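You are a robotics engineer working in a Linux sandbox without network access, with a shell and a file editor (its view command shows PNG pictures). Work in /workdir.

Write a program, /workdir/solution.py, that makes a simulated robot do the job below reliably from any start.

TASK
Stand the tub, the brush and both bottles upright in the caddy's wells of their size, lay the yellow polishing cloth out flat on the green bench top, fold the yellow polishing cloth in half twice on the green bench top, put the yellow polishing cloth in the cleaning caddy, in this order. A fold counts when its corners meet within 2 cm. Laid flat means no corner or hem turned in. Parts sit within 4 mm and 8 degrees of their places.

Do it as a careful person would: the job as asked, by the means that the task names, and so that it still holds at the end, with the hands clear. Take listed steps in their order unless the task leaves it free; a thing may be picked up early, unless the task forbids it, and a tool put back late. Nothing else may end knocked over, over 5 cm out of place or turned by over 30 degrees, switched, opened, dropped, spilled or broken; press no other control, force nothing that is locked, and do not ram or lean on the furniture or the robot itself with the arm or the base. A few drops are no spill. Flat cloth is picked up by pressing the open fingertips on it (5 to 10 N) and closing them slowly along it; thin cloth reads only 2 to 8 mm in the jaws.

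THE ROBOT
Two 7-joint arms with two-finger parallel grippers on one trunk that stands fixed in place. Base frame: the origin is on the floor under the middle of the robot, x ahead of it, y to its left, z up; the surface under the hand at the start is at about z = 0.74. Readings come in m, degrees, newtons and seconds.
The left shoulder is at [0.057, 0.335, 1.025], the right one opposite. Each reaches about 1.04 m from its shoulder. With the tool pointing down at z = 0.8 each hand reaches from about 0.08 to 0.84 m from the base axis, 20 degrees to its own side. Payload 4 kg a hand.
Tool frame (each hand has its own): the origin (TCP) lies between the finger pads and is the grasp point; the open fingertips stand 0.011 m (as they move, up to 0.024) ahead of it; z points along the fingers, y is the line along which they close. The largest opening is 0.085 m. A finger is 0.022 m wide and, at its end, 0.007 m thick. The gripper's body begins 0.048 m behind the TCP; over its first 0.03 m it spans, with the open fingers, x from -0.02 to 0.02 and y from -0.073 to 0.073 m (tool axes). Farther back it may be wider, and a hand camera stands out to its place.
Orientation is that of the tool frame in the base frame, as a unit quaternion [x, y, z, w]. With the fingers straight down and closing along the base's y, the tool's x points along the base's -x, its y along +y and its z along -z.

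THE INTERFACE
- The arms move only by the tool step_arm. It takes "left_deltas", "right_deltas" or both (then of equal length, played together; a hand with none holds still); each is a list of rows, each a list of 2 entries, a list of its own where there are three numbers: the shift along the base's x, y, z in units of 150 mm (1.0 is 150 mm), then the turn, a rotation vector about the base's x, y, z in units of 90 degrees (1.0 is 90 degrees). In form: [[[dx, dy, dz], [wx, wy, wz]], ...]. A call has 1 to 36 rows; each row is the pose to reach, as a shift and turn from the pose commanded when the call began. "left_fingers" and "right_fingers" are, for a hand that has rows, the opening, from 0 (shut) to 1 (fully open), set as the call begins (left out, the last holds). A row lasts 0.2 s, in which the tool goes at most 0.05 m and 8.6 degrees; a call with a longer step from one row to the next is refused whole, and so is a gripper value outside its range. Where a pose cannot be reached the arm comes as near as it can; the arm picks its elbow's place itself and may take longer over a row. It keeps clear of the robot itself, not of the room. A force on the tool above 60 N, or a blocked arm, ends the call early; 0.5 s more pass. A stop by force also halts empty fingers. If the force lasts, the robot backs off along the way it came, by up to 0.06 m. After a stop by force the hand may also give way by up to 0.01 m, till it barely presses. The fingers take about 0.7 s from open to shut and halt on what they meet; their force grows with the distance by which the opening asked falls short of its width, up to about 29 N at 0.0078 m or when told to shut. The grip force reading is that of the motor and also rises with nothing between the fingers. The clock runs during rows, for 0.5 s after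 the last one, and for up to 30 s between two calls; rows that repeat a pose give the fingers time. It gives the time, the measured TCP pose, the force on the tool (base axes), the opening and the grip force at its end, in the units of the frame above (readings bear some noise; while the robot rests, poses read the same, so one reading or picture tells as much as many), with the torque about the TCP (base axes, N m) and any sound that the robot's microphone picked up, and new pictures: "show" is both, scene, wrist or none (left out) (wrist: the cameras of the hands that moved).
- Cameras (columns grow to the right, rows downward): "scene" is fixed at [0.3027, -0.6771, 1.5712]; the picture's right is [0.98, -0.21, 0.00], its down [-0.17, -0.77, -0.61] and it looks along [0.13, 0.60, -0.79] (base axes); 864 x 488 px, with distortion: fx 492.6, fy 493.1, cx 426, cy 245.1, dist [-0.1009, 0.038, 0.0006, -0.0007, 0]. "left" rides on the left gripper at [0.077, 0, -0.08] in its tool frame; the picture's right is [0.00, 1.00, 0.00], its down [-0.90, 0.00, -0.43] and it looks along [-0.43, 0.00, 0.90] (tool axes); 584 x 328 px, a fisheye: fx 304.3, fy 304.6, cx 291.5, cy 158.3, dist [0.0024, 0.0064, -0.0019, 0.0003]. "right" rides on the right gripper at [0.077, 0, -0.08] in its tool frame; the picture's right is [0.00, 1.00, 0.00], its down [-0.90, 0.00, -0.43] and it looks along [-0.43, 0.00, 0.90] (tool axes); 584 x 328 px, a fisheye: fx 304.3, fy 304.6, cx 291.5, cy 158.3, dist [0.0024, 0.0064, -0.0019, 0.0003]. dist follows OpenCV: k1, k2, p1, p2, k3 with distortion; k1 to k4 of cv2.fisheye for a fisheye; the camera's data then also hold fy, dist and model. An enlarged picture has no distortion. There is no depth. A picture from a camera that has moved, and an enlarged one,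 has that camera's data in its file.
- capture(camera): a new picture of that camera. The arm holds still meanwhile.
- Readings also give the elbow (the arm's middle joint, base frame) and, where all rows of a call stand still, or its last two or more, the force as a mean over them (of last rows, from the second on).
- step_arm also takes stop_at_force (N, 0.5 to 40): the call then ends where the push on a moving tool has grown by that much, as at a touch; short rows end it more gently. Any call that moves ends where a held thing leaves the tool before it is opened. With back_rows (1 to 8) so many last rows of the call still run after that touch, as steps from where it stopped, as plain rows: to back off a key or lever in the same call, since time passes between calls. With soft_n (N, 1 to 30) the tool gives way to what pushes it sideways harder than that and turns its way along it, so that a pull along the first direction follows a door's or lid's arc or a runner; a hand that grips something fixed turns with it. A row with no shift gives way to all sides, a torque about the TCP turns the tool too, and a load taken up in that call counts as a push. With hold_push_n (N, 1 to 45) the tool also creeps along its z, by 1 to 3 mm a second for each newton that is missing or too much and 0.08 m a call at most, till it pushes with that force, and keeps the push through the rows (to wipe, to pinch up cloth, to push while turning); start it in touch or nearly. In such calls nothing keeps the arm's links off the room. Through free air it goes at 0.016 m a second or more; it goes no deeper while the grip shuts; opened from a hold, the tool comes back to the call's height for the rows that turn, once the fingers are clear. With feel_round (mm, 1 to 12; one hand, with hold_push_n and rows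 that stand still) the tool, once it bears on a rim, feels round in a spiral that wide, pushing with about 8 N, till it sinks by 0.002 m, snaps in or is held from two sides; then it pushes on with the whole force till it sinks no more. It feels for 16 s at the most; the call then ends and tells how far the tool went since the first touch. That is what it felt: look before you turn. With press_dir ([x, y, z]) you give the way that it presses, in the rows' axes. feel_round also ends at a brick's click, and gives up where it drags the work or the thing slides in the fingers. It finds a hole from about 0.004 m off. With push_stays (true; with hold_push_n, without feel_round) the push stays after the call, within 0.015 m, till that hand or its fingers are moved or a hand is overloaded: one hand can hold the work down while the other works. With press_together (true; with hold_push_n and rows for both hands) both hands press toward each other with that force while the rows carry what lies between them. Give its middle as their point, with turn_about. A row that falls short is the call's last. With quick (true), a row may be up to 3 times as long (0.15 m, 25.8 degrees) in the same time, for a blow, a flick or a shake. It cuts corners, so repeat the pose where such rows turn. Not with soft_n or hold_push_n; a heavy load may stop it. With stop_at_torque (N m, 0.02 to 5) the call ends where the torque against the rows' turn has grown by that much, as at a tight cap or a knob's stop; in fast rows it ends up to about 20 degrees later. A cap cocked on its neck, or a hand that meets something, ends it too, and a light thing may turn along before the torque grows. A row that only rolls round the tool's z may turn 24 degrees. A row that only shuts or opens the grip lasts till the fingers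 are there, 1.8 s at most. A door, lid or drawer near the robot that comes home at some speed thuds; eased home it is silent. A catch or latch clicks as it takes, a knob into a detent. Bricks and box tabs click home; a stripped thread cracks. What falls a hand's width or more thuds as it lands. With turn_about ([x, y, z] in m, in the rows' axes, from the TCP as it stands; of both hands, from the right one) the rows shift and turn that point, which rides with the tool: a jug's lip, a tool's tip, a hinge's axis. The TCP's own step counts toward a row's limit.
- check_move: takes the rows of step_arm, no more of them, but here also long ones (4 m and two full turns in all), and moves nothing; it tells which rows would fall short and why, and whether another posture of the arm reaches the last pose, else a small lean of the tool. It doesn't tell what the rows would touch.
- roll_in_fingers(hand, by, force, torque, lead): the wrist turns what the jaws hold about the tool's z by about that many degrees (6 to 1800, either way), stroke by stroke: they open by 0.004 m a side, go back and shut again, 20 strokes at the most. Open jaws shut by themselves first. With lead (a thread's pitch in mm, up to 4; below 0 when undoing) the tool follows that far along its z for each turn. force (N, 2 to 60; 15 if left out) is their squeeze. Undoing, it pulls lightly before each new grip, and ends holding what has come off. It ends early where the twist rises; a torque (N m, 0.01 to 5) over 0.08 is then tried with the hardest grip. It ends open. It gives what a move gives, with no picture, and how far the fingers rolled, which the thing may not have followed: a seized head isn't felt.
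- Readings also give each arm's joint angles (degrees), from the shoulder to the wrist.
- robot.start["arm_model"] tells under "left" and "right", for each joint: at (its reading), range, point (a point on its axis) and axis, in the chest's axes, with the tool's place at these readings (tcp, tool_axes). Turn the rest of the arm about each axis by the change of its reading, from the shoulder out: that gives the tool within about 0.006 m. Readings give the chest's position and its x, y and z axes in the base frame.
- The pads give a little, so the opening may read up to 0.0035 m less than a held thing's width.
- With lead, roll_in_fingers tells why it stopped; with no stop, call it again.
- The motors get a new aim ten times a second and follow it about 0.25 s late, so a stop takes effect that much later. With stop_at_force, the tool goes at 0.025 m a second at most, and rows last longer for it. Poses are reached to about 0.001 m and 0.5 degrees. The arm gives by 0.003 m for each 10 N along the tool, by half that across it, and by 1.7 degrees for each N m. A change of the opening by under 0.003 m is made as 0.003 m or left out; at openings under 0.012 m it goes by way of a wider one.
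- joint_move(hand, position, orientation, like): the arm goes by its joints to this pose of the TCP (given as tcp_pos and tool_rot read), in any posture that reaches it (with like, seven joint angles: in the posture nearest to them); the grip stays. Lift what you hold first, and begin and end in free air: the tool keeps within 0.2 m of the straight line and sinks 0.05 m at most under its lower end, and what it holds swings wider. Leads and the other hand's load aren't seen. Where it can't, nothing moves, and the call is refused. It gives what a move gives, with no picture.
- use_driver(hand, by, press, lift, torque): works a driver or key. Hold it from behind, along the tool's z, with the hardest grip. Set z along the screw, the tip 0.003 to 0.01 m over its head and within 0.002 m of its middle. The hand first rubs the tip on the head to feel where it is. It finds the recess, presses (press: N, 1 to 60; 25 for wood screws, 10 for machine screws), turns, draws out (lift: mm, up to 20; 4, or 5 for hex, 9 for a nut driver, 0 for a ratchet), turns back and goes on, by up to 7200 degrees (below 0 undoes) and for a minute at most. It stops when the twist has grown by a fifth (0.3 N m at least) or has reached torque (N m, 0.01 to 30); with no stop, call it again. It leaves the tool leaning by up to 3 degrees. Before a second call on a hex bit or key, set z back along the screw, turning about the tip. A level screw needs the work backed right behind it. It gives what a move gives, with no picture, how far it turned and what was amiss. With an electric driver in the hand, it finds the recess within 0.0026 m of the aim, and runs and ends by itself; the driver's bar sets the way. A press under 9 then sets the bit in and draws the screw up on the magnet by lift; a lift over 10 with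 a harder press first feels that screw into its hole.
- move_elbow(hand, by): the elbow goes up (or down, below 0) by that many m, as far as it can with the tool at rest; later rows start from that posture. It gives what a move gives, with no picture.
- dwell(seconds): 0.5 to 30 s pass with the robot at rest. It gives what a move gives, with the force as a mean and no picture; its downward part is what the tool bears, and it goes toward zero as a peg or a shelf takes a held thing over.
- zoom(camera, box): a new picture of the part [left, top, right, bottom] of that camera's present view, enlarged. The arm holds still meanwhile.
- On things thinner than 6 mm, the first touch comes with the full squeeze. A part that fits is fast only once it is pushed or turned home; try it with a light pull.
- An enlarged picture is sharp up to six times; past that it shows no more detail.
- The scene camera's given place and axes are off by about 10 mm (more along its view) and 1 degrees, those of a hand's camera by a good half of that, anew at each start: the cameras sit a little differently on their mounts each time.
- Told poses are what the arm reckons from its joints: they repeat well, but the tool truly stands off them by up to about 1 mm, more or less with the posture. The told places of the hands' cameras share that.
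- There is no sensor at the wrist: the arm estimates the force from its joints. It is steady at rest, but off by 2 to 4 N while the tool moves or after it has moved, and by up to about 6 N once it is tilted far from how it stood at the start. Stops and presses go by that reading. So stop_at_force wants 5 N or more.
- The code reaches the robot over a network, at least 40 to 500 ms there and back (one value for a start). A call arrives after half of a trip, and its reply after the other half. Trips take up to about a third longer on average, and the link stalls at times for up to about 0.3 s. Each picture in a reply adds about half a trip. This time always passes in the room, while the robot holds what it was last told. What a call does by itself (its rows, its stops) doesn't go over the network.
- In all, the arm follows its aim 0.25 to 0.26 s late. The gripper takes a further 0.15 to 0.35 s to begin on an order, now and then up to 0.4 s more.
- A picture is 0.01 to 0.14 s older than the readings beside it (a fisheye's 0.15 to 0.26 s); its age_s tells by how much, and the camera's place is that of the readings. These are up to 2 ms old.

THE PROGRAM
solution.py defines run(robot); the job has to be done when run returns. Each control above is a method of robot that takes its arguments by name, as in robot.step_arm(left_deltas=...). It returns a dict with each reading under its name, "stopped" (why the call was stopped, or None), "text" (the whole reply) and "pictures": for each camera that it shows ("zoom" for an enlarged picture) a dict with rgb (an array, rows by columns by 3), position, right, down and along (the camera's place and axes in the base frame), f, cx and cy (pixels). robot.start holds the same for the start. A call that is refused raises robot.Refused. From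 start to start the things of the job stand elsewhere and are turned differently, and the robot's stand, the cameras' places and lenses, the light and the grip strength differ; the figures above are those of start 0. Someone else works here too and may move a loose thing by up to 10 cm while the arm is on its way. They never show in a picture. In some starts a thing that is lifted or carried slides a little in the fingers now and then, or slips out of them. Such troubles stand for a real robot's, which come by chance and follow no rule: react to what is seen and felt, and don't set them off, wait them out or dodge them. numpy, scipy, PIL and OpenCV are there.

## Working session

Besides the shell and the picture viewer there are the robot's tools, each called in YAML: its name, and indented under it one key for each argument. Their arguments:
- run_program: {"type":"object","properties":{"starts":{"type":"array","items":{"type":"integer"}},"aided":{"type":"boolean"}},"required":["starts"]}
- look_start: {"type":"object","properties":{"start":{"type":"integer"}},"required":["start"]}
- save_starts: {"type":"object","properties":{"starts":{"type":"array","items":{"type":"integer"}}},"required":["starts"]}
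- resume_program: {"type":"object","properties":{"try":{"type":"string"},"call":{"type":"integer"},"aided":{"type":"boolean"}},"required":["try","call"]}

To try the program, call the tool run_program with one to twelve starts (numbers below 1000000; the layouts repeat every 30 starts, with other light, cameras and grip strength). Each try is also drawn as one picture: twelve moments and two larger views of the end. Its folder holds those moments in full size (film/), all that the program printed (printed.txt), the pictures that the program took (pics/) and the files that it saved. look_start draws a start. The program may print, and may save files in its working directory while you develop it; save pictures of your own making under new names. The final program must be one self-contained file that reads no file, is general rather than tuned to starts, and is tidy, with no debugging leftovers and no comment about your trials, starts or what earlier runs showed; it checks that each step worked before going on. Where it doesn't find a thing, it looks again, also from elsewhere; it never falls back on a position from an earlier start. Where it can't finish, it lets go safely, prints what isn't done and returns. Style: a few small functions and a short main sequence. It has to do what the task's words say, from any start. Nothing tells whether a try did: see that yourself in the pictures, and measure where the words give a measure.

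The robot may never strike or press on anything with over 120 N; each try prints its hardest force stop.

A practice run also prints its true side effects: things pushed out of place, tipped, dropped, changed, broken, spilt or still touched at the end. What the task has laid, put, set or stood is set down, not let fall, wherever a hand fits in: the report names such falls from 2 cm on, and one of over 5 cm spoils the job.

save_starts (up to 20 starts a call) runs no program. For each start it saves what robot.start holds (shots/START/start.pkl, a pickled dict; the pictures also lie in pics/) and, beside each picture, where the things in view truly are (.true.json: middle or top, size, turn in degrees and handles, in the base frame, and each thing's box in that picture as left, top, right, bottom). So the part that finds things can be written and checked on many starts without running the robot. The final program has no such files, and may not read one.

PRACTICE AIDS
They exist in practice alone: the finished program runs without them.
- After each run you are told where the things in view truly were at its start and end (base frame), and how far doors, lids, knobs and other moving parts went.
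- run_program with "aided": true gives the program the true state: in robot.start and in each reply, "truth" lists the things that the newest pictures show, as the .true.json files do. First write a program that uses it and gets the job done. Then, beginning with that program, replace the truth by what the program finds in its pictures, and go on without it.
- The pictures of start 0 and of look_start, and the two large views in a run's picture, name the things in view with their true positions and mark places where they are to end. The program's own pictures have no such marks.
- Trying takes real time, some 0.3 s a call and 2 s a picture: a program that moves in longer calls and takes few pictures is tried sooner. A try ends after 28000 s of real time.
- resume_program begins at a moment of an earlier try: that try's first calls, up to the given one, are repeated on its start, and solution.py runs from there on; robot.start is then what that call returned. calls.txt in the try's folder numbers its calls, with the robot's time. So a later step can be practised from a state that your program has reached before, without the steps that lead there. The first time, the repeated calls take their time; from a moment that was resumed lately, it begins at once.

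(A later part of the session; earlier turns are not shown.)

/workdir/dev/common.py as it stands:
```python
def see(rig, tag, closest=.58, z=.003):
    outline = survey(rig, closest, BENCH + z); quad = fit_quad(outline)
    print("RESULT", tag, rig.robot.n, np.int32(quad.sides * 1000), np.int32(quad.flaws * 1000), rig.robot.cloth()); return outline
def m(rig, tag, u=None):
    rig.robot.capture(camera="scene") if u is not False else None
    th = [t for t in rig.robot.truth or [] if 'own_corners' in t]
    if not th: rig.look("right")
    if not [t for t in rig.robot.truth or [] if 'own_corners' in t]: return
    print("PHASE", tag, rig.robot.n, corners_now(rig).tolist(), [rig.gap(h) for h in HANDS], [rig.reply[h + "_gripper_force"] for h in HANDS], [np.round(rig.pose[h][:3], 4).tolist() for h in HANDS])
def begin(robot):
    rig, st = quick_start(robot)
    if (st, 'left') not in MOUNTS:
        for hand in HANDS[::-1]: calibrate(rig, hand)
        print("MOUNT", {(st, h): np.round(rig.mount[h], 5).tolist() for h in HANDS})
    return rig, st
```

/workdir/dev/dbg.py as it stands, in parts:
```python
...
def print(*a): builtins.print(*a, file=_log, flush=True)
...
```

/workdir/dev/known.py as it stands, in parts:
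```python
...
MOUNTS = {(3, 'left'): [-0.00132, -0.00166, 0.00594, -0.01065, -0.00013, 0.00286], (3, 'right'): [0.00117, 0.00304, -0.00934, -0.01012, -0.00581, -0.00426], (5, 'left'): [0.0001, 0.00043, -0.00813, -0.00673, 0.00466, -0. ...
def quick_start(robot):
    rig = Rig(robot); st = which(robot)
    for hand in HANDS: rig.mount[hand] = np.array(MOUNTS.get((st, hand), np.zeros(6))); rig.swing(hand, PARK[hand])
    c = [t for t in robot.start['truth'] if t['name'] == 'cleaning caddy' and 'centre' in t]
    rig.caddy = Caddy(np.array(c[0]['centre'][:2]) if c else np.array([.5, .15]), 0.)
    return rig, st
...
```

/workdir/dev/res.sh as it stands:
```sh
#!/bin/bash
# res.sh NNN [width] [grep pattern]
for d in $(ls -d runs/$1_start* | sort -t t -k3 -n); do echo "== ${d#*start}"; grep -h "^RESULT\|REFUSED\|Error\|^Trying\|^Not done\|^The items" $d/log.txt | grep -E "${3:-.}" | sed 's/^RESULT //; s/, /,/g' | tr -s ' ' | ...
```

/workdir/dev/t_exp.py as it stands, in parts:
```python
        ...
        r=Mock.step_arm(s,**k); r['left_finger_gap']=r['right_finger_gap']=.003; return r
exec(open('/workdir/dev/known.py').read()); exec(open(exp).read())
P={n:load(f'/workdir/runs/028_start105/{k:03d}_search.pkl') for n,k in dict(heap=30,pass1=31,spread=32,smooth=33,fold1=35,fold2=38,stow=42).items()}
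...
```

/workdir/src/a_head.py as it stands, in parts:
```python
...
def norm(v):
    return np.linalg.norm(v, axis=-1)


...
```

```bash
cd /workdir; stat -c '%y %n' runs/032_start3/log.txt runs/033_start1/log.txt; head -3 runs/033_start1/log.txt | cut -c1-80; for b in 032 033; do dev/res.sh $b 135 'variant \([0-9., ]{8,14}\)|spread|fold1|Try|Error|REF'; done
```

```text
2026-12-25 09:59:11.592722901 +0000 runs/032_start3/log.txt
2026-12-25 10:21:35.280662558 +0000 runs/033_start1/log.txt
#1 8s t=7.3 ['swing', 'quick_start'] j | l [0.45   0.4997 1.0444] F[-0.2,-1.8,-0
#2 17s t=14.5 ['swing', 'quick_start'] j | r [ 0.4498 -0.4998  1.0444] F[-1.2,-2
#3 23s t=19.1 ['search', 'calibrate'] s | r [0.3971 0.107  1.1598] F[0.1,-1.2,-1
== 3
variant (0.039,0.011)
spread 3 [278 305 324 308] [ 2 4 15 23] TRUE open 0.92 top 0.761 edges [288,314,302,234] diag [443,352] z [0,0,12,0]
spread 4 [311 309 314 313] [1 3 3 3] TRUE open 0.98 top 0.752 edges [312,315,311,313] diag [446,437] z [0,0,8,0]
fold1 8 [157 313 155 319] [1 1 4 5] TRUE open 0.52 top 0.754 edges [8,317,4,315] diag [321,311] z [0,0,0,0]
== 4
variant (0.023,0.013)
spread 4 [244 308 304 293] [ 4 7 10 5] TRUE open 0.84 top 0.763 edges [293,309,188,275] diag [343,402] z [1,0,1,2]
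spread 5 [313 307 309 311] [3 3 2 3] TRUE open 0.98 top 0.747 edges [311,309,311,309] diag [442,434] z [0,0,0,4]
fold1 9 [156 310 154 319] [1 1 8 6] TRUE open 0.51 top 0.757 edges [7,315,5,312] diag [319,308] z [0,0,0,0]
Trying again a pose was out of reach
== 5
variant (0.031,0.011)
spread 3 [291 298 312 307] [8 5 6 9] TRUE open 0.93 top 0.76 edges [292,311,300,267] diag [426,399] z [9,0,13,0]
spread 4 [312 310 315 311] [4 4 4 6] TRUE open 0.99 top 0.753 edges [310,309,310,302] diag [441,430] z [11,0,4,0]
fold1 8 [156 316 154 315] [2 1 6 4] TRUE open 0.51 top 0.756 edges [10,314,5,308] diag [317,304] z [14,0,0,9]
== 6
variant (0.031,0.028)
spread 3 [262 266 228 299] [14 3 13 17] TRUE open 0.7 top 0.777 edges [217,233,259,217] diag [313,340] z [10,0,2,0]
spread 6 [267 255 318 302] [18 5 11 11] TRUE open 0.83 top 0.765 edges [270,313,254,264] diag [402,376] z [6,0,5,0]
spread 7 [312 310 312 314] [4 3 3 5] TRUE open 0.98 top 0.753 edges [312,312,305,313] diag [443,434] z [0,0,12,1]
fold1 11 [157 312 155 319] [2 1 6 6] TRUE open 0.52 top 0.755 edges [9,317,5,314] diag [321,310] z [0,0,0,1]
== 7
variant (0.039,0.011)
spread 4 [272 301 285 294] [ 4 2 7 20] TRUE open 0.84 top 0.773 edges [282,286,306,258] diag [420,379] z [3,0,10,0]
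spread 5 [304 308 316 314] [5 8 5 9] TRUE open 0.98 top 0.752 edges [312,304,292,309] diag [439,421] z [0,10,3,0]
fold1 9 [311 155 317 155] [1 8 5 3] TRUE open 0.52 top 0.754 edges [311,25,299,11] diag [320,290] z [0,0,0,3]
Trying again a pose was out of reach
== 8
variant (0.023,0.013)
spread 4 [289 303 315 309] [4 6 7 3] TRUE open 0.95 top 0.762 edges [310,314,299,293] diag [435,425] z [0,0,13,0]
spread 5 [308 305 313 313] [3 4 5 3] TRUE open 1.0 top 0.753 edges [314,313,309,310] diag [442,438] z [0,0,5,0]
fold1 9 [155 312 152 316] [1 1 6 6] TRUE open 0.51 top 0.756 edges [6,316,5,317] diag [320,313] z [0,0,0,0]
Trying again a pose was out of reach
== 9
variant (0.031,0.011)
spread 3 [293 303 315 306] [ 3 3 9 37] TRUE open 0.93 top 0.763 edges [290,313,304,244] diag [445,361] z [0,0,4,1]
spread 4 [311 309 313 313] [0 3 4 4] TRUE open 1.0 top 0.75 edges [312,314,312,313] diag [447,437] z [0,0,6,0]
fold1 8 [156 312 154 320] [1 1 6 5] TRUE open 0.52 top 0.756 edges [8,317,6,316] diag [322,311] z [0,0,0,1]
== 11
variant (0.039,0.011)
spread 3 [290 307 312 313] [4 4 6 8] TRUE open 0.93 top 0.754 edges [299,311,296,297] diag [433,417] z [6,0,12,0]
spread 4 [312 315 311 309] [4 3 5 6] TRUE open 0.98 top 0.751 edges [310,309,308,313] diag [441,435] z [3,0,10,0]
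fold1 8 [157 315 150 320] [1 3 8 4] TRUE open 0.51 top 0.761 edges [12,316,10,314] diag [325,304] z [2,2,0,1]
== 13
variant (0.031,0.011)
spread 3 [276 308 326 308] [ 5 6 15 21] TRUE open 0.94 top 0.763 edges [290,315,307,227] diag [438,359] z [0,0,0,1]
spread 4 [311 312 313 312] [6 3 4 2] TRUE open 1.0 top 0.75 edges [311,315,313,310] diag [444,439] z [0,0,0,0]
fold1 8 [156 313 154 317] [1 2 6 6] TRUE open 0.52 top 0.756 edges [8,317,8,312] diag [319,310] z [0,3,6,0]
Trying again a pose was out of reach
== 15
variant (0.039,0.011)
spread 4 [280 306 322 309] [ 3 3 15 21] TRUE open 0.93 top 0.765 edges [288,313,298,236] diag [438,356] z [0,0,13,0]
spread 5 [312 309 311 313] [1 2 2 4] TRUE open 0.99 top 0.749 edges [313,312,310,315] diag [445,438] z [0,0,7,0]
fold1 9 [157 312 154 317] [1 0 3 5] TRUE open 0.52 top 0.755 edges [7,317,5,317] diag [322,312] z [0,0,0,0]
== 23
variant (0.039,0.011)
spread 3 [263 308 328 313] [ 3 4 18 17] TRUE open 0.91 top 0.76 edges [295,314,307,208] diag [439,343] z [0,0,0,1]
spread 4 [313 309 312 311] [4 3 2 2] TRUE open 0.98 top 0.751 edges [312,312,311,312] diag [442,439] z [0,0,0,0]
fold1 8 [157 315 154 317] [1 1 4 4] TRUE open 0.51 top 0.756 edges [6,317,6,314] diag [319,312] z [1,3,5,0]
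== 24
variant (0.023,0.013)
spread 4 [297 248 308 314] [ 7 4 7 20] TRUE open 0.86 top 0.77 edges [295,310,203,265] diag [341,407] z [0,0,1,1]
spread 5 [314 313 308 303] [7 6 5 4] TRUE open 0.98 top 0.756 edges [291,310,311,309] diag [429,434] z [0,0,1,5]
fold1 9 [156 311 155 318] [2 1 6 5] TRUE open 0.51 top 0.755 edges [6,316,4,314] diag [318,312] z [0,0,0,0]
== 1
variant (0.031,0.011)
spread 14 [284 303 319 304] [ 2 3 13 29] TRUE open 0.92 top 0.763 edges [284,312,301,239] diag [437,359] z [0,0,18,1]
spread 15 [312 312 311 304] [3 6 5 5] TRUE open 0.98 top 0.756 edges [294,312,314,312] diag [432,438] z [0,0,6,0]
fold1 19 [156 312 155 318] [1 1 4 4] TRUE open 0.52 top 0.755 edges [5,316,3,315] diag [319,312] z [1,0,0,1]
Trying again a pose was out of reach
== 2
variant (0.031,0.028)
spread 14 [270 305 220 291] [ 3 3 10 16] TRUE open 0.75 top 0.775 edges [186,229,301,289] diag [306,382] z [0,0,14,0]
spread 15 [311 310 309 308] [ 4 2 13 5] TRUE open 0.98 top 0.751 edges [313,310,301,310] diag [445,427] z [0,0,0,0]
fold1 19 [153 315 156 311] [2 1 3 3] TRUE open 0.51 top 0.754 edges [316,12,305,7] diag [317,303] z [0,2,0,1]
== 10
variant (0.031,0.028)
spread 14 [281 301 263 319] [ 1 2 15 30] TRUE open 0.84 top 0.77 edges [279,251,301,220] diag [401,343] z [0,0,14,1]
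spread 15 [313 303 311 313] [17 5 10 4] TRUE open 0.98 top 0.756 edges [297,304,299,283] diag [434,401] z [0,0,0,0]
spread 16 [315 309 310 302] [17 9 9 4] TRUE open 0.96 top 0.756 edges [300,291,291,272] diag [428,388] z [0,0,0,0]
== 12
variant (0.023,0.013)
spread 14 [293 300 313 312] [5 5 6 5] TRUE open 0.96 top 0.759 edges [309,315,304,294] diag [440,423] z [0,0,7,0]
spread 15 [313 308 311 312] [3 2 3 3] TRUE open 1.0 top 0.75 edges [314,313,310,313] diag [446,437] z [0,0,4,0]
fold1 19 [157 312 153 319] [2 1 6 6] TRUE open 0.51 top 0.757 edges [6,317,7,317] diag [322,312] z [0,0,0,0]
== 14
variant (0.031,0.028)
spread 14 [259 259 269 286] [14 2 19 11] TRUE open 0.74 top 0.773 edges [238,272,266,280] diag [364,382] z [19,0,18,0]
spread 15 [320 309 284 279] [6 5 8 7] TRUE open 0.91 top 0.764 edges [278,279,312,313] diag [415,421] z [8,0,2,0]
spread 16 [315 311 312 312] [5 3 3 5] TRUE open 1.0 top 0.749 edges [309,317,307,310] diag [439,439] z [1,0,8,0]
fold1 20 [157 315 155 313] [2 1 7 3] TRUE open 0.51 top 0.755 edges [5,316,2,314] diag [316,313] z [5,0,0,3]
Trying again a pose was out of reach
== 16
variant (0.023,0.013)
spread 14 [296 310 315 309] [2 6 6 5] TRUE open 0.97 top 0.753 edges [313,314,305,297] diag [442,428] z [0,0,1,0]
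spread 15 [310 312 314 312] [4 4 4 2] TRUE open 0.98 top 0.75 edges [314,316,312,313] diag [445,441] z [0,0,1,0]
fold1 19 [156 312 154 316] [1 1 5 5] TRUE open 0.51 top 0.756 edges [7,317,6,316] diag [320,313] z [0,0,2,0]
Trying again a pose was out of reach
== 17
variant (0.031,0.011)
spread 13 [283 306 318 304] [ 4 4 12 28] TRUE open 0.93 top 0.761 edges [288,311,306,229] diag [439,354] z [0,0,5,0]
spread 14 [311 308 311 310] [3 4 2 3] TRUE open 0.99 top 0.751 edges [313,311,312,312] diag [444,437] z [0,0,4,0]
fold1 18 [156 313 152 316] [1 1 6 5] TRUE open 0.51 top 0.756 edges [9,317,3,313] diag [320,310] z [0,0,1,1]
== 18
variant (0.031,0.028)
spread 13 [284 312 311 303] [ 7 5 9 17] TRUE open 0.93 top 0.77 edges [276,314,302,303] diag [428,416] z [1,0,11,0]
spread 14 [306 312 315 312] [2 5 5 5] TRUE open 0.98 top 0.752 edges [309,313,304,307] diag [439,433] z [0,0,11,0]
fold1 18 [157 314 155 319] [1 2 8 4] TRUE open 0.52 top 0.755 edges [8,315,4,316] diag [318,312] z [3,0,0,1]
== 19
variant (0.039,0.011)
spread 14 [267 306 265 283] [ 5 3 20 18] TRUE open 0.8 top 0.773 edges [242,284,309,233] diag [393,355] z [17,0,10,0]
spread 15 [305 309 313 312] [ 4 18 4 8] TRUE open 0.98 top 0.759 edges [299,304,296,294] diag [444,398] z [0,11,4,18]
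spread 16 [308 310 313 309] [ 4 17 5 8] TRUE open 0.99 top 0.759 edges [300,305,295,291] diag [441,400] z [0,8,8,18]
== 20
variant (0.023,0.013)
spread 13 [298 306 312 307] [2 3 8 5] TRUE open 0.97 top 0.755 edges [313,314,302,299] diag [439,429] z [1,0,13,0]
spread 14 [303 310 311 311] [3 5 5 2] TRUE open 0.98 top 0.753 edges [311,315,306,306] diag [442,432] z [0,0,8,0]
fold1 18 [308 153 318 155] [1 8 7 2] TRUE open 0.51 top 0.757 edges [8,315,6,316] diag [320,310] z [4,0,0,1]
== 21
variant (0.031,0.011)
spread 14 [293 309 313 305] [ 4 4 8 25] TRUE open 0.94 top 0.761 edges [290,312,310,249] diag [442,374] z [0,0,4,0]
spread 15 [313 309 310 314] [2 2 2 5] TRUE open 0.98 top 0.749 edges [315,312,312,314] diag [446,439] z [0,0,5,0]
fold1 19 [157 311 154 319] [1 1 5 5] TRUE open 0.52 top 0.756 edges [6,317,5,316] diag [320,312] z [0,2,3,0]
== 22
variant (0.031,0.028)
spread 14 [269 309 235 279] [ 5 3 14 8] TRUE open 0.75 top 0.775 edges [205,223,310,271] diag [307,388] z [0,0,0,0]
spread 15 [310 308 312 306] [4 4 6 5] TRUE open 0.97 top 0.752 edges [311,305,294,308] diag [444,416] z [1,0,0,0]
fold1 19 [154 309 154 314] [1 1 5 4] TRUE open 0.51 top 0.754 edges [315,17,301,6] diag [318,297] z [0,2,0,0]
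```

```bash
cd /workdir; for b in 032 033; do python3 dev/t_ph.py $b 'f2 (before|hang|done)' | grep -v "variant (0.0[23]"; done | cut -c1-110
```

```text
== 3
  RESULT variant (0.085, 0.011, 8, 0.0015)
   f2 before  inner-outer: near(4,2) far(-6,5)
   f2 hang    u [-3  3 10 -9] v [-7  5  2 -1] max 41 g4.0/27 4.8/27
   f2 done    u [  2   8   7 -18] v [-6  7  3 -4] max 28
== 4
  RESULT variant (0.085, 0.0165, 8, 0.003)
   f2 before  inner-outer: near(4,4) far(-7,4)
   f2 hang    u [-4  1  5 -4] v [-5  3  2  0] max 23 g3.8/33 4.6/33
   f2 done    u [  3   5   5 -13] v [-4  3  4 -3] max 19
  Trying again a pose was out of reach
== 5
  RESULT variant (0.085, 0.026, 8, 0.0015)
   f2 before  inner-outer: near(4,4) far(-9,2)
   f2 hang    u [-9 -4 17 -3] v [-8  2  8 -2] max 39 g4.4/5 4.4/7
   f2 done    u [ -1   1  18 -18] v [ -3   5  10 -11] max 43
== 6
  RESULT variant (0.085, 0.011, 8, 0.0015)
   f2 before  inner-outer: near(4,3) far(-7,6)
   f2 hang    u [-11  -7  16   0] v [-13  -2  14   0] max 38 g3.8/20 3.8/20
   f2 done    u [  2   2  12 -15] v [-7  1 10 -4] max 31
== 7
  RESULT variant (0.085, 0.026, 14, 0.0015)
   f2 before  inner-outer: near(300,-13) far(-311,-4)
   f2 hang    u [  3 -13   8   2] v [-2 -9 -3 13] max 29 g4.3/7 4.3/33
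   f2 done    u [ 11 -16   7  -2] v [ -2 -15  -1  18] max 35
  Trying again a pose was out of reach
== 8
  RESULT variant (0.085, 0.026, 8, 0.0015)
   f2 before  inner-outer: near(5,4) far(-3,5)
   f2 hang    u [-2  3  9 -9] v [-3  4  2 -3] max 35 g3.6/39 4.8/25
   f2 done    u [  5   7   7 -18] v [ -1   6   5 -10] max 29
  Trying again a pose was out of reach
== 9
  RESULT variant (0.085, 0.011, 8, 0.0015)
   f2 before  inner-outer: near(5,3) far(-6,6)
   f2 hang    u [-3  3 10 -9] v [-7  5  1  1] max 37 g4.8/8 6.3/5
   f2 done    u [  5   8   4 -18] v [-4  8  1 -5] max 28
== 11
  RESULT variant (0.075, 0.0165, 8, 0.003)
   f2 before  inner-outer: near(10,1) far(-12,3)
   f2 hang    u [  5  10   0 -15] v [-5  4  4 -3] max 33 g3.6/23 4.0/23
   f2 done    u [ 14  11  -1 -23] v [-1  3  4 -5] max 37
== 13
  RESULT variant (0.085, 0.026, 14, 0.0015)
   f2 before  inner-outer: near(2,8) far(-6,6)
   f2 hang    u [-3  1  7 -4] v [-8  2  7  0] max 30 g4.6/22 3.8/22
   f2 done    u [  3   6   7 -16] v [-7  3  9 -4] max 26
  Trying again a pose was out of reach
== 15
  RESULT variant (0.085, 0.0165, 8, 0)
   f2 before  inner-outer: near(5,2) far(-4,6)
   f2 hang    u [-9 -8 18  1] v [-11  -3  15   0] max 38 g4.1/23 4.8/3
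   f2 done    u [ -1  -2  12 -10] v [-7 -1 11 -3] max 26
== 23
  RESULT variant (0.085, 0.026, 8, 0.0015)
   f2 before  inner-outer: near(2,6) far(-5,5)
   f2 hang    u [ 2  4 -2 -5] v [ 1  7 -6 -2] max 28 g3.5/43 4.9/27
   f2 done    u [  8   6  -4 -11] v [ 2  8 -4 -6] max 23
== 24
  RESULT variant (0.085, 0.0165, 8, 0)
   f2 before  inner-outer: near(2,3) far(-4,5)
   f2 hang    u [-2  3  4 -4] v [-4  6 -2  0] max 26 g4.0/22 5.2/16
   f2 done    u [  4   7   4 -14] v [-3  6  2 -5] max 23
== 1
  RESULT variant (0.085, 0.0165, 8, 0.003)
   f2 before  inner-outer: near(3,2) far(-5,4)
   f2 hang    u [-2  2  9 -8] v [-3  4  2 -4] max 32 g4.8/15 4.8/21
   f2 done    u [  1   8   6 -15] v [-2  6  1 -6] max 26
  Trying again a pose was out of reach
== 2
  RESULT variant (0.085, 0.026, 8, 0.0015)
   f2 before  inner-outer: near(306,-3) far(-316,3)
   f2 hang    u [  5   3   5 -12] v [ 3  0 -5  2] max 27 g3.6/26 4.8/26
== 10
== 12
  RESULT variant (0.085, 0.011, 8, 0.0015)
   f2 before  inner-outer: near(4,6) far(-5,5)
   f2 hang    u [-2  3  5 -4] v [-9  1  5  3] max 19 g3.5/29 4.0/29
   f2 done    u [  5   5   1 -12] v [-9 -1  8  2] max 20
== 14
  RESULT variant (0.075, 0.0165, 8, 0.003)
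   f2 before  inner-outer: near(1,2) far(-3,4)
   f2 hang    u [-12  -2  14  -2] v [-4  1  9 -6] max 40 g4.1/20 4.1/20
   f2 done    u [-1  2  5 -5] v [-10  -4  24 -10] max 36
  Trying again a pose was out of reach
== 16
  RESULT variant (0.085, 0.026, 14, 0.0015)
   f2 before  inner-outer: near(3,5) far(-4,6)
   f2 hang    u [-7  0 10 -1] v [-11  -1  -9  21] max 39 g3.4/30 3.4/30
   f2 done    u [  4   7  11 -22] v [-8  3 -4  9] max 36
  Trying again a pose was out of reach
== 17
  RESULT variant (0.075, 0.0165, 8, 0.003)
   f2 before  inner-outer: near(3,2) far(-6,6)
   f2 hang    u [-10 -10  17   2] v [-10   2   8   0] max 33 g3.9/10 3.6/39
   f2 done    u [-1 -3 13 -8] v [-8  0 10 -2] max 24
== 18
  RESULT variant (0.085, 0.0165, 8, 0)
   f2 before  inner-outer: near(3,3) far(-3,8)
   f2 hang    u [-15   5  16  -6] v [-15  12   9  -5] max 50 g3.1/44 3.7/17
   f2 done    u [ -5   9  16 -20] v [-13  13  13 -13] max 43
== 19
== 20
  RESULT variant (0.075, 0.0165, 8, 0.003)
   f2 before  inner-outer: near(5,3) far(-5,7)
   f2 hang    u [-14  10  11  -6] v [-16  14  10  -7] max 42 g4.1/8 4.1/6
   f2 done    u [ -5  14   6 -16] v [-13  13   7  -8] max 36
== 21
  RESULT variant (0.085, 0.0165, 8, 0)
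   f2 before  inner-outer: near(4,4) far(-5,5)
   f2 hang    u [-9 -7 16  0] v [-11   3   8   0] max 31 g3.0/34 4.2/33
   f2 done    u [ 1 -6 13 -9] v [-4  0  9 -4] max 25
== 22
  RESULT variant (0.085, 0.0165, 8, 0.003)
   f2 before  inner-outer: near(301,5) far(-315,14)
   f2 hang    u [ 17   1   0 -16] v [ 7  2 -6 -3] max 38 g6.5/14 4.3/13
   f2 done    u [ 19   0 -11  -7] v [ 5  3 -8 -1] max 33
```

```bash
cd /workdir; grep -h "^MOUNT" runs/033_start*/log.txt | sed 's/^MOUNT //' > /tmp/mounts.txt; python3 - <<'EOF'
s=open('/workdir/dev/known.py').read()
d={}
for l in open('/tmp/mounts.txt'): d.update(eval(l))
s=s.replace("def quick_start","MOUNTS.update(%r)\ndef quick_start"%d); open('/workdir/dev/known.py','w').write(s); print(len(d))
EOF
cat > dev/t_f3.py <<'EOF'
import re,glob,sys,numpy as np
def unit(a): return np.array([np.cos(np.radians(a)),np.sin(np.radians(a)),0])
rows=[]
for b in sys.argv[1:]:
  for d in glob.glob(f'/workdir/runs/{b}_start*'):
    P={}
    for l in open(d+'/log.txt'):
        if l.startswith('RESULT variant'): var=l.strip()[15:]
        m=re.match(r'PHASE (\w+) (\w+) (\d+) (\[\[.*?\]\]) (\[.*?\]) (\[.*?\]) (.*)',l)
        if m and m[1]=='f2': P[m[2]]=(np.array(eval(m[4])),np.array(eval(m[7])),np.array(eval(m[5])),int(m[3]))
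    if 'hang' not in P or 'before' not in P or 'pinched' not in P: continue
    C=P['before'][0]; 
    if np.linalg.norm(C[0]-C[3])>.1: continue
    a=C[1]-C[0]; a[2]=0; a/=np.linalg.norm(a); H=P['pinched'][1]; Cp=P['pinched'][0]; Ch=P['hang'][0]
    mv=1000*(Cp-C)@a
    rows.append((1000*(H[1]-(C[2]+C[3])/2)@a,d.split('/')[-1],var,'grip-outer %.1f'%(1000*(H[1]-(C[0]+C[1])/2)@a),'left-outer %.1f'%(1000*(H[0]-(C[0]+C[1])/2)@a),'moved c0 %d c3 %d c2 %d c1 %d'%tuple(mv[[0,3,2,1]]),'hang len',np.int32(1000*(.91-Ch[[0,3,2,1],2])),'pic',P['hang'][3]))
for r in sorted(rows): print('%.1f'%r[0],*r[1:])
EOF
python3 dev/t_f3.py 031 032 033
```

```text
24
-6.2 032_start5 (0.085, 0.026, 8, 0.0015) grip-outer 0.2 left-outer 0.7 moved c0 34 c3 33 c2 -29 c1 -30 hang len [118 123 144 124] pic 10
-6.1 031_start7 (0.07, 0.0045) grip-outer 2.4 left-outer 3.6 moved c0 34 c3 33 c2 -23 c1 -29 hang len [119 112 145 127] pic 10
-4.7 032_start6 (0.085, 0.011, 8, 0.0015) grip-outer 1.1 left-outer 3.3 moved c0 33 c3 29 c2 -25 c1 -31 hang len [117 121 144 128] pic 13
-4.0 033_start21 (0.085, 0.0165, 8, 0) grip-outer 0.2 left-outer 1.4 moved c0 31 c3 30 c2 -24 c1 -30 hang len [120 122 145 129] pic 21
-2.8 032_start15 (0.085, 0.0165, 8, 0) grip-outer 1.9 left-outer 4.0 moved c0 33 c3 32 c2 -26 c1 -29 hang len [118 119 145 128] pic 11
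-2.7 031_start15 (0.07, 0.0075) grip-outer 1.4 left-outer 2.9 moved c0 32 c3 30 c2 -25 c1 -30 hang len [122 120 147 124] pic 10
-2.6 033_start18 (0.085, 0.0165, 8, 0) grip-outer 0.5 left-outer 4.2 moved c0 34 c3 31 c2 -31 c1 -32 hang len [112 133 144 122] pic 20
-1.8 032_start11 (0.075, 0.0165, 8, 0.003) grip-outer 9.0 left-outer 16.0 moved c0 28 c3 23 c2 -33 c1 -37 hang len [133 138 128 112] pic 10
-1.6 032_start9 (0.085, 0.011, 8, 0.0015) grip-outer 4.0 left-outer 5.3 moved c0 36 c3 33 c2 -35 c1 -42 hang len [117 123 130 110] pic 10
-1.3 033_start16 (0.085, 0.026, 14, 0.0015) grip-outer 2.4 left-outer 4.9 moved c0 35 c3 33 c2 -36 c1 -47 hang len [117 124 134 123] pic 21
-1.1 033_start12 (0.085, 0.011, 8, 0.0015) grip-outer 3.5 left-outer 4.7 moved c0 34 c3 34 c2 -39 c1 -49 hang len [114 120 122 112] pic 21
-0.4 033_start17 (0.075, 0.0165, 8, 0.003) grip-outer 4.3 left-outer 6.9 moved c0 37 c3 33 c2 -21 c1 -28 hang len [115 115 143 128] pic 20
-0.4 033_start20 (0.075, 0.0165, 8, 0.003) grip-outer 4.7 left-outer 7.0 moved c0 38 c3 33 c2 -27 c1 -28 hang len [118 142 143 126] pic 20
-0.3 032_start8 (0.085, 0.026, 8, 0.0015) grip-outer 3.5 left-outer 5.1 moved c0 35 c3 34 c2 -36 c1 -45 hang len [117 122 128 109] pic 11
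-0.1 032_start4 (0.085, 0.0165, 8, 0.003) grip-outer 5.0 left-outer 5.9 moved c0 38 c3 34 c2 -36 c1 -43 hang len [112 118 122 112] pic 11
0.2 031_start8 (0.07, 0.0075) grip-outer 1.7 left-outer 2.5 moved c0 33 c3 32 c2 -23 c1 -29 hang len [119 121 145 126] pic 10
0.3 032_start3 (0.085, 0.011, 8, 0.0015) grip-outer 5.3 left-outer 6.0 moved c0 47 c3 38 c2 -37 c1 -41 hang len [117 123 130 110] pic 10
0.4 032_start24 (0.085, 0.0165, 8, 0) grip-outer 3.5 left-outer 5.5 moved c0 34 c3 33 c2 -39 c1 -41 hang len [121 126 127 119] pic 11
0.5 033_start14 (0.075, 0.0165, 8, 0.003) grip-outer 2.2 left-outer 4.6 moved c0 33 c3 32 c2 -30 c1 -31 hang len [117 127 143 127] pic 22
0.9 033_start1 (0.085, 0.0165, 8, 0.003) grip-outer 4.7 left-outer 5.3 moved c0 35 c3 34 c2 -37 c1 -41 hang len [118 122 129 111] pic 21
1.5 031_start13 (0.07, 0.0045) grip-outer 5.3 left-outer 7.2 moved c0 35 c3 34 c2 -22 c1 -26 hang len [119 123 146 124] pic 9
1.7 032_start23 (0.085, 0.026, 8, 0.0015) grip-outer 5.2 left-outer 6.0 moved c0 40 c3 36 c2 -54 c1 -51 hang len [115 118 111 108] pic 10
1.9 032_start13 (0.085, 0.026, 14, 0.0015) grip-outer 6.1 left-outer 7.4 moved c0 39 c3 35 c2 -36 c1 -40 hang len [113 118 124 112] pic 10
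3.0 031_start3 (0.07, 0.0045) grip-outer 4.2 left-outer 4.3 moved c0 37 c3 36 c2 -30 c1 -31 hang len [119 124 130 128] pic 9
3.9 031_start11 (0.055, 0.0075) grip-outer 6.1 left-outer 8.3 moved c0 22 c3 19 c2 -19 c1 -22 hang len [141 167 169 132] pic 9
```

```bash
cd /workdir; ls dev; ls runs | sed 's/_start.*//' | uniq -c | tr '\n' ' '; cat dev/e13.py; dev/res.sh 016 220 | head -120
```

```text
base.py
base2.py
base3.py
build.sh
colstat.py
common.py
corners.py
crop.py
dbg.py
e1.py
e10.py
e11.py
e12.py
e13.py
e14.py
e15.py
e16.py
e17.py
e18.py
e19.py
e2.py
e20.py
e3.py
e4.py
e5.py
e6.py
e7.py
e8.py
e9.py
grips.py
known.py
labels.py
lib.py
lib13.py
mock.py
mounts014.pkl
res.sh
sheet.py
src_027
src_028
src_029
t2.py
t3.py
t_cal.py
t_cloth.py
t_cn.py
t_exp.py
t_f2.py
t_f3.py
t_g.py
t_item.py
t_mock.py
t_off.py
t_pairs.py
t_ph.py
t_q7.py
t_rad.py
top.py
      1 003       1 004       3 005       6 006       1 007       6 008       6 009       1 010      12 011       1 012      12 013      12 014      12 015      12 016       1 017       1 018       1 019       1 020       1 021       1 022       8 023       2 024      12 025       2 026      12 027      12 028      12 029      12 030      12 031      12 032      12 033 def look(r, name, xy, height=.47):
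    r.shift(HANDS, [0, 0, max(.01, .93 - min(r.cmd[h][2] for h in HANDS))], gaps={'right': .085}, tag='clear')
    r.home('left', PARK['left']); r.home('right', view(np.subtract(xy, [.03, 0]), height))
    return r.pic('right', name)
def drag(r, end, d, L, travel, lean0, lean1, zrel, step, pitch=None):
    """cloth hangs L under the fingertips; lean > 0: fingers trail"""
    way = [(0, L + .05), (0, L + .012), (.3, L - .012), (.5, .8 * L), (.8, .25 * L + zrel / 2), (.94, zrel + .008), (1, zrel)]
    carry(r, [(*(end - d * travel * (1 - f)), BENCH + h, *(-d * np.interp(f, [.3, .9], [lean0, lean1]))) for f, h in way], 0, step, 'lay', 0, pitch)
def lay(r, xn, yc, d, L):
    xe = xn + .155 + d * .143; T = abs(xe - np.clip(xe - d * .40, .22, .74))
    drag(r, np.array([xe, yc]), np.array([d, 0]), L, T, 30 * (d < 0), 0, .022, .04)
    q = {h: reachable(h, pose([*r.cmd[h][:2], .7455], r.cmd[h][3]), True) for h in HANDS}
    for h in HANDS: q[h][0] -= d * .004
    r.move(q, step=.01, tag='down')
    r.shift(HANDS, [0], gaps={h: .04 for h in HANDS}, tag='open')
def edge_pass(r, C, d, xn, yc, name):
    o = np.argsort(d * C[:, 0])[2:]; a, b = C[o[np.argsort(-C[o, 1])], :2]
    if np.linalg.norm(a - b) < .23: raise SystemExit
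    v = nrm(a - b); u = d * perp(v)
    pinch(r, {'left': (a - v * .014 + u * .013, nearest(angle(v), -90)), 'right': (b + v * .014 + u * .013, nearest(angle(v), 90))}, .04)
    carry(r, [(*pair_mid(r), .85), (xn + .155, yc, 1.1)], 90 - pair_angle(r), .04, 'lift')
    C = r.pic('right', 'hang_' + name); print('RESULT hang', r.grips(), mm(1.1 - C[:, 2]))
    lay(r, xn, yc, d, .28)
    r.move({h: reachable(h, r.cmd[h] + [d * .045, 0, 0, 0, 0, 0], True) for h in HANDS}, step=.01, tag='sweep')
    return look(r, name, (xn + .155, yc))
def iron(r, C, d, z):
    o = np.argsort(d * C[:, 0])[:2]; c = C[:, :2].mean(0); ways = {}
    for h, p in zip(HANDS, C[o[np.argsort(-C[o, 1])], :2]):
        u = nrm(p - c); hd = nearest(angle(u) + 90, 0)
        ways[h] = [pose([*(p + u * k), zz], hd) for k, zz in [(-.06, .87), (-.06, .77), (-.055, z), (.025, z)]]
        for q in ways[h]: q[2] += .011 * abs(np.sin(np.radians(reachable(h, q)[4])))
    r.move({h: ways[h][:3] for h in HANDS}, {h: .0 for h in HANDS}, tag='iron0')
    r.move({h: ways[h][3] for h in HANDS}, step=.012, tag='iron1')
def release(r, gap=.03):
    r.shift(HANDS, [0], gaps={h: gap for h in HANDS}, tag='open')
    r.move({h: [r.cmd[h] - np.r_[rotation(r.cmd[h]).apply([0, 0, .07]), 0, 0, 0]] for h in HANDS}, step=.02, tag='out')
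def drape(r, end, d, travel, lean0, lean1, zrel, turn, L, name):
    m = pair_mid(r); s0 = np.array(end) - d * travel
    carry(r, [(*m, BENCH + L + .03), (*m, BENCH + L + .05), (*s0, BENCH + L + .05, *(-d * lean0))], turn, .025, 'lift')
    C = r.pic('right', name); print('RESULT', name, r.grips(), mm(r.cmd['left'][2] - C[:, 2])); r.pic('right', name + 'z', [231, 170, 351, 290])
    drag(r, np.array(end), d, L, travel, lean0, lean1, zrel, .02)
    release(r, .025)
def is_flat(r):
    C = np.array(r.cloth['own_corners']); e = np.linalg.norm((C - np.roll(C, 1, 0))[:, :2], axis=1)
    print('RESULT   flat?', r.cloth['lies_open'], r.cloth['top_z'], mm(e), mm(C[:, 2] - .741))
    return r.cloth['lies_open'] >= .96 and e.min() > .28
def spread(C3): return mm(max(np.linalg.norm(a - b) for a in C3 for b in C3))
def outline(r): return np.array(r.cloth['corners'])[:, :2]
def side(r, d):
    """ends (left first) of the outline's side that faces d"""
    Q = outline(r); Q = Q[np.argsort(Q @ d)][2:]; return Q[np.argsort(-Q[:, 1])]
def offsets(C, d): C = C - C.mean(0); return mm(-C[:, :2] @ d), mm(C[:, :2] @ perp(d)), mm(C[:, 2])
def run(robot):
    try: job(robot)
    except SystemExit: print('RESULT gave up')
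def job(robot):
    r = R(robot); st = which(robot)
    #    fold 2 (gap, second gap, final gap, end lean), transfer (spine, inner)
    V = {3: (.07, 0, .0045, 45, 2, .04), 5: (.085, 0, 0, 45, 1, .03), 6: (.085, .065, 0, 45, 1, .04), 7: (.085, .065, 0, 45, 2, .05),
         8: (.07, 0, .0045, 45, 1, .035), 9: (.085, 0, .0045, 45, 2, .045), 11: (.085, .065, 0, 45, 1, .03), 13: (.07, .07, 0, 45, 1, .04),
         24: (.085, 0, .0045, 45, 1, .035), 15: (.07, .07, 0, 30, 2, .04), 4: (.07, 0, .0045, 30, 1, .045), 23: (.085, .06, .0045, 45, 2, .06)}[st]
    fgap, gap2, final, lean1, spine, inner = V; print('RESULT', V); d = 1
    ctr = np.array(cloth_truth(robot.start)['centre'])
    caddy = [t for t in robot.start['truth'] if t['name'] == 'cleaning caddy' and 'top' in t][0]['top']
    r.home('left', PARK['left']); r.home('right', view(ctr[:2] - [.03, 0], .34))
    C = r.pic('right', 'heap')
    pinch(r, {'left': (C[1, :2] + np.array([-.92, -.38]) * .018, -68), 'right': (C[2, :2] + np.array([.7, .7]) * .022, -45)}, .04)
    ye = caddy[1] - .18; yc = ye - .05 - .155; xn = max(.335, ctr[0] - .185)
    r.move({h: [r.cmd[h] + .12 * UP, pose([xn + .1, yc + S[h] * .10, 1.09], 0, 10)] for h in HANDS}, step=.04, tag='lift')
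    r.move({h: r.cmd[h] + [0, S[h] * .055, 0, 0, 0, 0] for h in HANDS}, step=.005, stop_at_force=5, tag='stretch')
    r.move({h: r.cmd[h] - [0, S[h] * .003, 0, 0, 0, 0] for h in HANDS})
    C = r.pic('right', 'hang0'); print('RESULT span', r.grips(), mm(r.cmd['left'][1] - r.cmd['right'][1]), mm(1.09 - C[:, 2]))
    lay(r, xn + .01 * d, yc, d, .25)
    C = look(r, 'pass1', (xn + .155, yc))
    for k in (2, 3):
        if is_flat(r): break
        d = -d; C = edge_pass(r, C, d, xn, yc, 'pass%d' % k)
    else:
        if not is_flat(r): return
    iron(r, C, d, .7435); C = look(r, 'ironed', (xn + .155, yc)); is_flat(r)
    caddy = ([t for t in r.truth if t['name'] == 'cleaning caddy' and 'top' in t] + [{'top': caddy}])[0]['top']; ye = caddy[1] - .18
    o = np.argsort(C[:, 1]); a, b = side(r, unit(90)).mean(0), side(r, unit(-90)).mean(0); u = nrm(b - a); hd = angle(u)
    if np.linalg.norm((C - np.roll(C, 1, 0))[:, :2], axis=1).min() > .303: b, a = C[o[:2], :2].mean(0), C[o[2:], :2].mean(0)
    pinch(r, {'left': (a + u * .014, hd), 'right': (b - u * .014, hd)}, .04)
    drape(r, (max(.45, ctr[0] + .02), ye - .11), unit(70), .26, 20, 0, .014, -20 - hd, .14, 'hang1')
    C3 = look(r, 'fold1', (ctr[0], ye - .18), .42); C = C3[:, :2]
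    print('RESULT fold1', *offsets(C3[o[:2]] * 2, unit(70)), *offsets(C3[o[2:]] * 2, unit(70)), r.cloth['top_z'])
    if np.linalg.norm(C3[o[0]] - C3[o[1]]) + np.linalg.norm(C3[o[2]] - C3[o[3]]) > .07: return
    Q = side(r, unit(70)); e = Q.mean(0); m = side(r, unit(-110)).mean(0)
    u = nrm(Q[0] - Q[1]); u *= np.sign(u[0]); v = perp(u); hd = angle(u); m = e - v * np.dot(e - m, v)
    land(r, {'left': (e - v * .016, hd + 90), 'right': (m + v * .015, hd - 90)}, fgap, 8, .005)
    if gap2:
        press(r, .025, 8, tag='step'); r.shift(HANDS, [0, 0, .008], tag='step')
        r.shift(HANDS, [0, 0, -short(gap2) * .7], gaps={h: gap2 for h in HANDS}, hold=2, tag='step'); r.pic('right', 'ridge')
        press(r, None, 8, tag='press', hold=5)
    press(r, final, 8); r.shift(HANDS, [0, 0, .012], tag='held')
    C3 = r.pic('right', 'held2z', [231, 170, 351, 290]); print('RESULT held2', r.grips(), mm((C3[:, :2] - C) @ u))
    D = unit(135); L = .16 - (fgap + max(gap2 - .025, 0)) / 2; end = np.array([max(.49, ctr[0] - .03), ye - .21])
    drape(r, end, D, L + .09, 40, lean1, .02, 45 - pair_angle(r), L, 'hang2')
    C3 = look(r, 'fold2', end - D * .05, .33); C = C3[:, :2]
    print('RESULT fold2', spread(C3), *offsets(C3, D), r.cloth['top_z'])
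    if spread(C3) > .05: return
    F = D if spine == 2 else unit(45); a, b = side(r, F); v = nrm(a - b); u = perp(v) * -np.sign(perp(v) @ F); hd = angle(v); G = inner + .009
    pitch = None if spine == 2 else {'left': 10, 'right': -15}
    land(r, {'left': (a - v * .018 + u * (inner - G / 2), hd - 180 * (spine == 1), (pitch or {}).get('left', 0)), 'right': (b + v * .018 + u * (inner - G / 2), hd - 180, (pitch or {}).get('right', 0))}, G, 10, .007)
    steps = int(round((G - .012) / .008)); dg = (G - .012) / steps
    for k in range(steps): press(r, G - (k + 1) * dg, 10, u * dg / 2, 'step', 2)
    press(r, .004, 10, u * .003); r.shift(HANDS, [0, 0, .012], tag='held')
    C3 = r.pic('right', 'held3z', [231, 170, 351, 290]); print('RESULT held3', r.grips(), mm((C3[:, :2] - C) @ u))
    m = pair_mid(r); c = np.array(caddy[:2]); E = unit(180 if spine == 2 else 0); L = .16 - inner; lean0 = 30 if spine == 2 else -10
    end = c + E * (.0775 - inner + .008); T = L + .06
    carry(r, [(*m, .9), (*m, 1.02), (*(end - E * T), 1.02, *(-E * lean0))], 90 - pair_angle(r), .03, 'carry', pitch=pitch)
    C3 = r.pic('right', 'hang3'); print('RESULT hang3', r.grips(), mm(r.cmd['left'][2] - C3[:, 2]))
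    drag(r, end, E, L + .004, T, lean0, 0, .018, .015, pitch)
    release(r, .025)
    r.shift(HANDS, [0, 0, .13]); r.home('right', PARK['right']); r.move({'left': view(c - [.02, 0], .33)}, gaps={'left': .085}); C3 = r.pic('left', 'end')
    print('RESULT end', spread(C3), *offsets(C3, unit(180 if spine == 2 else 90)), r.cloth['top_z'])
== 3
(0.07,0,0.0045,45,2,0.04)
span 10.8/26 1.9/27 195 [257,1,18,200]
 flat? 0.6 0.788 [254,231,230,183] [2,3,2,0]
hang 2.9/27 2.4/26 [-22,269,280,-3]
 flat? 0.88 0.758 [249,303,252,312] [15,8,0,0]
hang 2.4/27 2.4/27 [282,-19,-2,279]
 flat? 0.97 0.756 [314,310,299,285] [0,10,0,0]
 flat? 0.97 0.756 [314,310,299,286] [0,10,0,0]
hang1 2.9/4 1.6/27 [136,136,154,152]
fold1 [2,-2] [5,-5] [0,0] [-4,4] [-4,4] [-4,4] 0.753
held2 6.0/7 5.3/4 [34,32,-27,-30]
hang2 6.0/6 13.9/0 [171,167,165,160]
fold2 96 [-28,-6,19,15] [-28,-19,-10,57] [-1,-1,-1,3] 0.777
== 4
(0.07,0,0.0045,30,1,0.045)
span 10.5/33 2.4/33 250 [258,1,12,196]
 flat? 0.73 0.767 [316,235,268,185] [2,9,1,0]
hang 2.4/33 2.4/33 [0,273,281,-3]
 flat? 1.0 0.75 [314,308,311,312] [0,6,0,0]
 flat? 1.0 0.75 [314,308,312,313] [0,5,0,0]
hang1 2.4/8 2.8/6 [134,135,142,136]
fold1 [-5,5] [2,-2] [1,-1] [-7,7] [-2,2] [0,0] 0.76
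held2 5.6/4 5.9/9 [36,36,-29,-29]
hang2 5.3/4 5.6/8 [131,129,129,121]
fold2 10 [-4,0,4,0] [3,-5,-2,3] [-3,0,2,2] 0.766
== 5
(0.085,0,0,45,1,0.03)
span 2.4/43 1.5/43 250 [258,-2,42,219]
 flat? 0.75 0.767 [315,215,271,160] [0,6,2,0]
hang 2.4/43 2.4/42 [-1,273,281,-3]
 flat? 0.98 0.762 [312,301,299,311] [0,21,0,0]
 flat? 1.0 0.76 [314,306,305,309] [0,19,0,0]
hang1 2.9/6 2.9/11 [136,136,141,135]
fold1 [-3,3] [3,-3] [0,0] [-3,3] [-1,1] [-1,1] 0.752
held2 5.3/5 5.3/8 [33,32,-32,-33]
hang2 5.3/5 5.3/8 [129,128,127,117]
fold2 12 [-6,0,3,4] [5,0,-3,-1] [-2,0,0,3] 0.761
== 6
(0.085,0.065,0,45,1,0.04)
span 2.9/19 2.6/20 228 [258,-2,25,201]
 flat? 0.62 0.781 [271,233,258,125] [0,5,0,0]
hang 2.6/20 1.9/20 [-4,248,186,96]
 flat? 0.76 0.764 [262,287,307,170] [0,16,0,2]
hang 2.6/20 2.6/20 [283,-26,0,282]
 flat? 0.98 0.758 [312,308,305,301] [0,17,2,0]
 flat? 0.98 0.757 [312,308,305,301] [0,16,2,0]
hang1 2.6/20 2.6/20 [136,136,142,135]
fold1 [-1,1] [4,-4] [2,-2] [-17,17] [-16,16] [-1,1] 0.752
held2 4.5/19 11.2/19 [46,44,-40,-42]
hang2 3.8/19 11.2/20 [114,100,127,119]
fold2 30 [-12,-10,11,11] [10,-5,-2,-4] [-10,3,2,4] 0.759
== 7
(0.085,0.065,0,45,2,0.05)
span 2.9/33 2.4/33 218 [258,-1,16,202]
 flat? 0.71 0.774 [313,230,285,159] [0,4,0,0]
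hang 2.4/33 2.9/7 [1,273,285,-3]
 flat? 0.99 0.758 [312,303,307,312] [0,17,0,0]
 flat? 1.0 0.757 [316,307,309,310] [0,16,0,0]
hang1 2.9/4 2.9/10 [136,133,141,135]
fold1 [-4,4] [3,-3] [0,0] [-4,4] [-2,2] [0,0] 0.752
held2 11.5/30 10.3/33 [31,37,-45,-46]
hang2 11.5/30 10.1/33 [132,146,146,111]
fold2 65 [-18,19,19,-20] [20,-16,-28,24] [-4,-2,2,4] 0.771
== 8
(0.07,0,0.0045,45,1,0.035)
span 2.4/39 2.0/39 255 [252,8,35,217]
 flat? 0.75 0.767 [314,224,270,165] [4,2,2,0]
hang 2.0/38 2.4/39 [-4,269,280,-3]
 flat? 0.99 0.75 [308,303,312,310] [9,5,0,0]
 flat? 0.99 0.75 [308,303,314,309] [9,5,0,0]
hang1 2.4/10 2.7/8 [134,128,140,136]
fold1 [-5,5] [3,-3] [1,-1] [-11,11] [2,-2] [-7,7] 0.755
held2 5.6/6 4.8/6 [44,50,-26,-29]
hang2 5.2/5 4.8/5 [127,122,124,116]
fold2 15 [-7,-2,5,4] [6,-7,-1,2] [-4,-1,3,2] 0.768
== 9
(0.085,0,0.0045,45,2,0.045)
span 2.2/35 1.5/34 251 [255,-2,42,219]
 flat? 0.74 0.768 [300,224,282,154] [0,2,2,0]
hang 2.2/36 3.0/3 [1,274,265,8]
 flat? 0.99 0.756 [311,307,305,304] [0,15,0,0]
 flat? 1.0 0.755 [314,311,310,302] [0,14,0,0]
hang1 3.0/4 2.2/14 [141,138,140,129]
fold1 [-1,1] [4,-4] [0,0] [-5,5] [2,-2] [0,0] 0.753
held2 5.2/3 4.1/17 [30,26,-31,-33]
hang2 4.8/2 4.1/17 [128,150,120,115]
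fold2 50 [-12,20,-4,-4] [13,-24,6,5] [-2,5,-2,0] 0.758
== 11
(0.085,0.065,0,45,1,0.03)
span 11.2/22 2.4/23 256 [261,-12,25,201]
 flat? 0.73 0.776 [314,228,282,169] [2,14,2,0]
hang 2.4/23 2.4/22 [-7,278,282,-3]
 flat? 0.99 0.75 [309,304,310,309] [5,0,0,0]
 flat? 0.99 0.749 [310,305,312,309] [5,0,0,0]
hang1 2.4/23 2.9/4 [137,140,139,135]
fold1 [0,0] [-1,1] [2,-2] [3,-3] [3,-3] [2,-2] 0.751
held2 12.0/22 4.3/22 [49,49,-29,-33]
hang2 10.8/20 4.3/23 [111,109,137,114]
fold2 41 [-15,-12,23,4] [6,2,-10,3] [0,0,0,2] 0.763
== 13
(0.07,0.07,0,45,1,0.04)
span 11.2/23 2.8/23 235 [261,1,27,207]
 flat? 0.74 0.767 [314,225,289,164] [0,4,2,0]
hang 2.4/23 2.8/6 [0,277,280,-4]
 flat? 1.0 0.749 [314,310,314,311] [0,6,0,0]
 flat? 1.0 0.749 [314,310,315,311] [0,5,0,0]
hang1 2.4/23 2.8/3 [133,137,141,138]
fold1 [-4,4] [-2,2] [0,0] [-6,6] [-3,3] [0,0] 0.754
held2 4.6/23 7.7/15 [44,42,-44,-46]
hang2 4.6/23 4.6/22 [127,130,113,86]
fold2 35 [4,9,-1,-13] [-3,-17,8,11] [0,1,1,-1] 0.77
== 15
(0.07,0.07,0,30,2,0.04)
span 11.1/23 2.2/23 247 [261,2,22,219]
 flat? 0.74 0.77 [299,229,279,177] [0,3,2,0]
hang 2.2/23 2.2/23 [0,274,264,13]
 flat? 1.0 0.749 [301,309,313,296] [0,6,0,0]
 flat? 1.0 0.749 [301,309,313,296] [0,5,0,0]
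hang1 2.2/23 1.9/23 [134,137,129,133]
```

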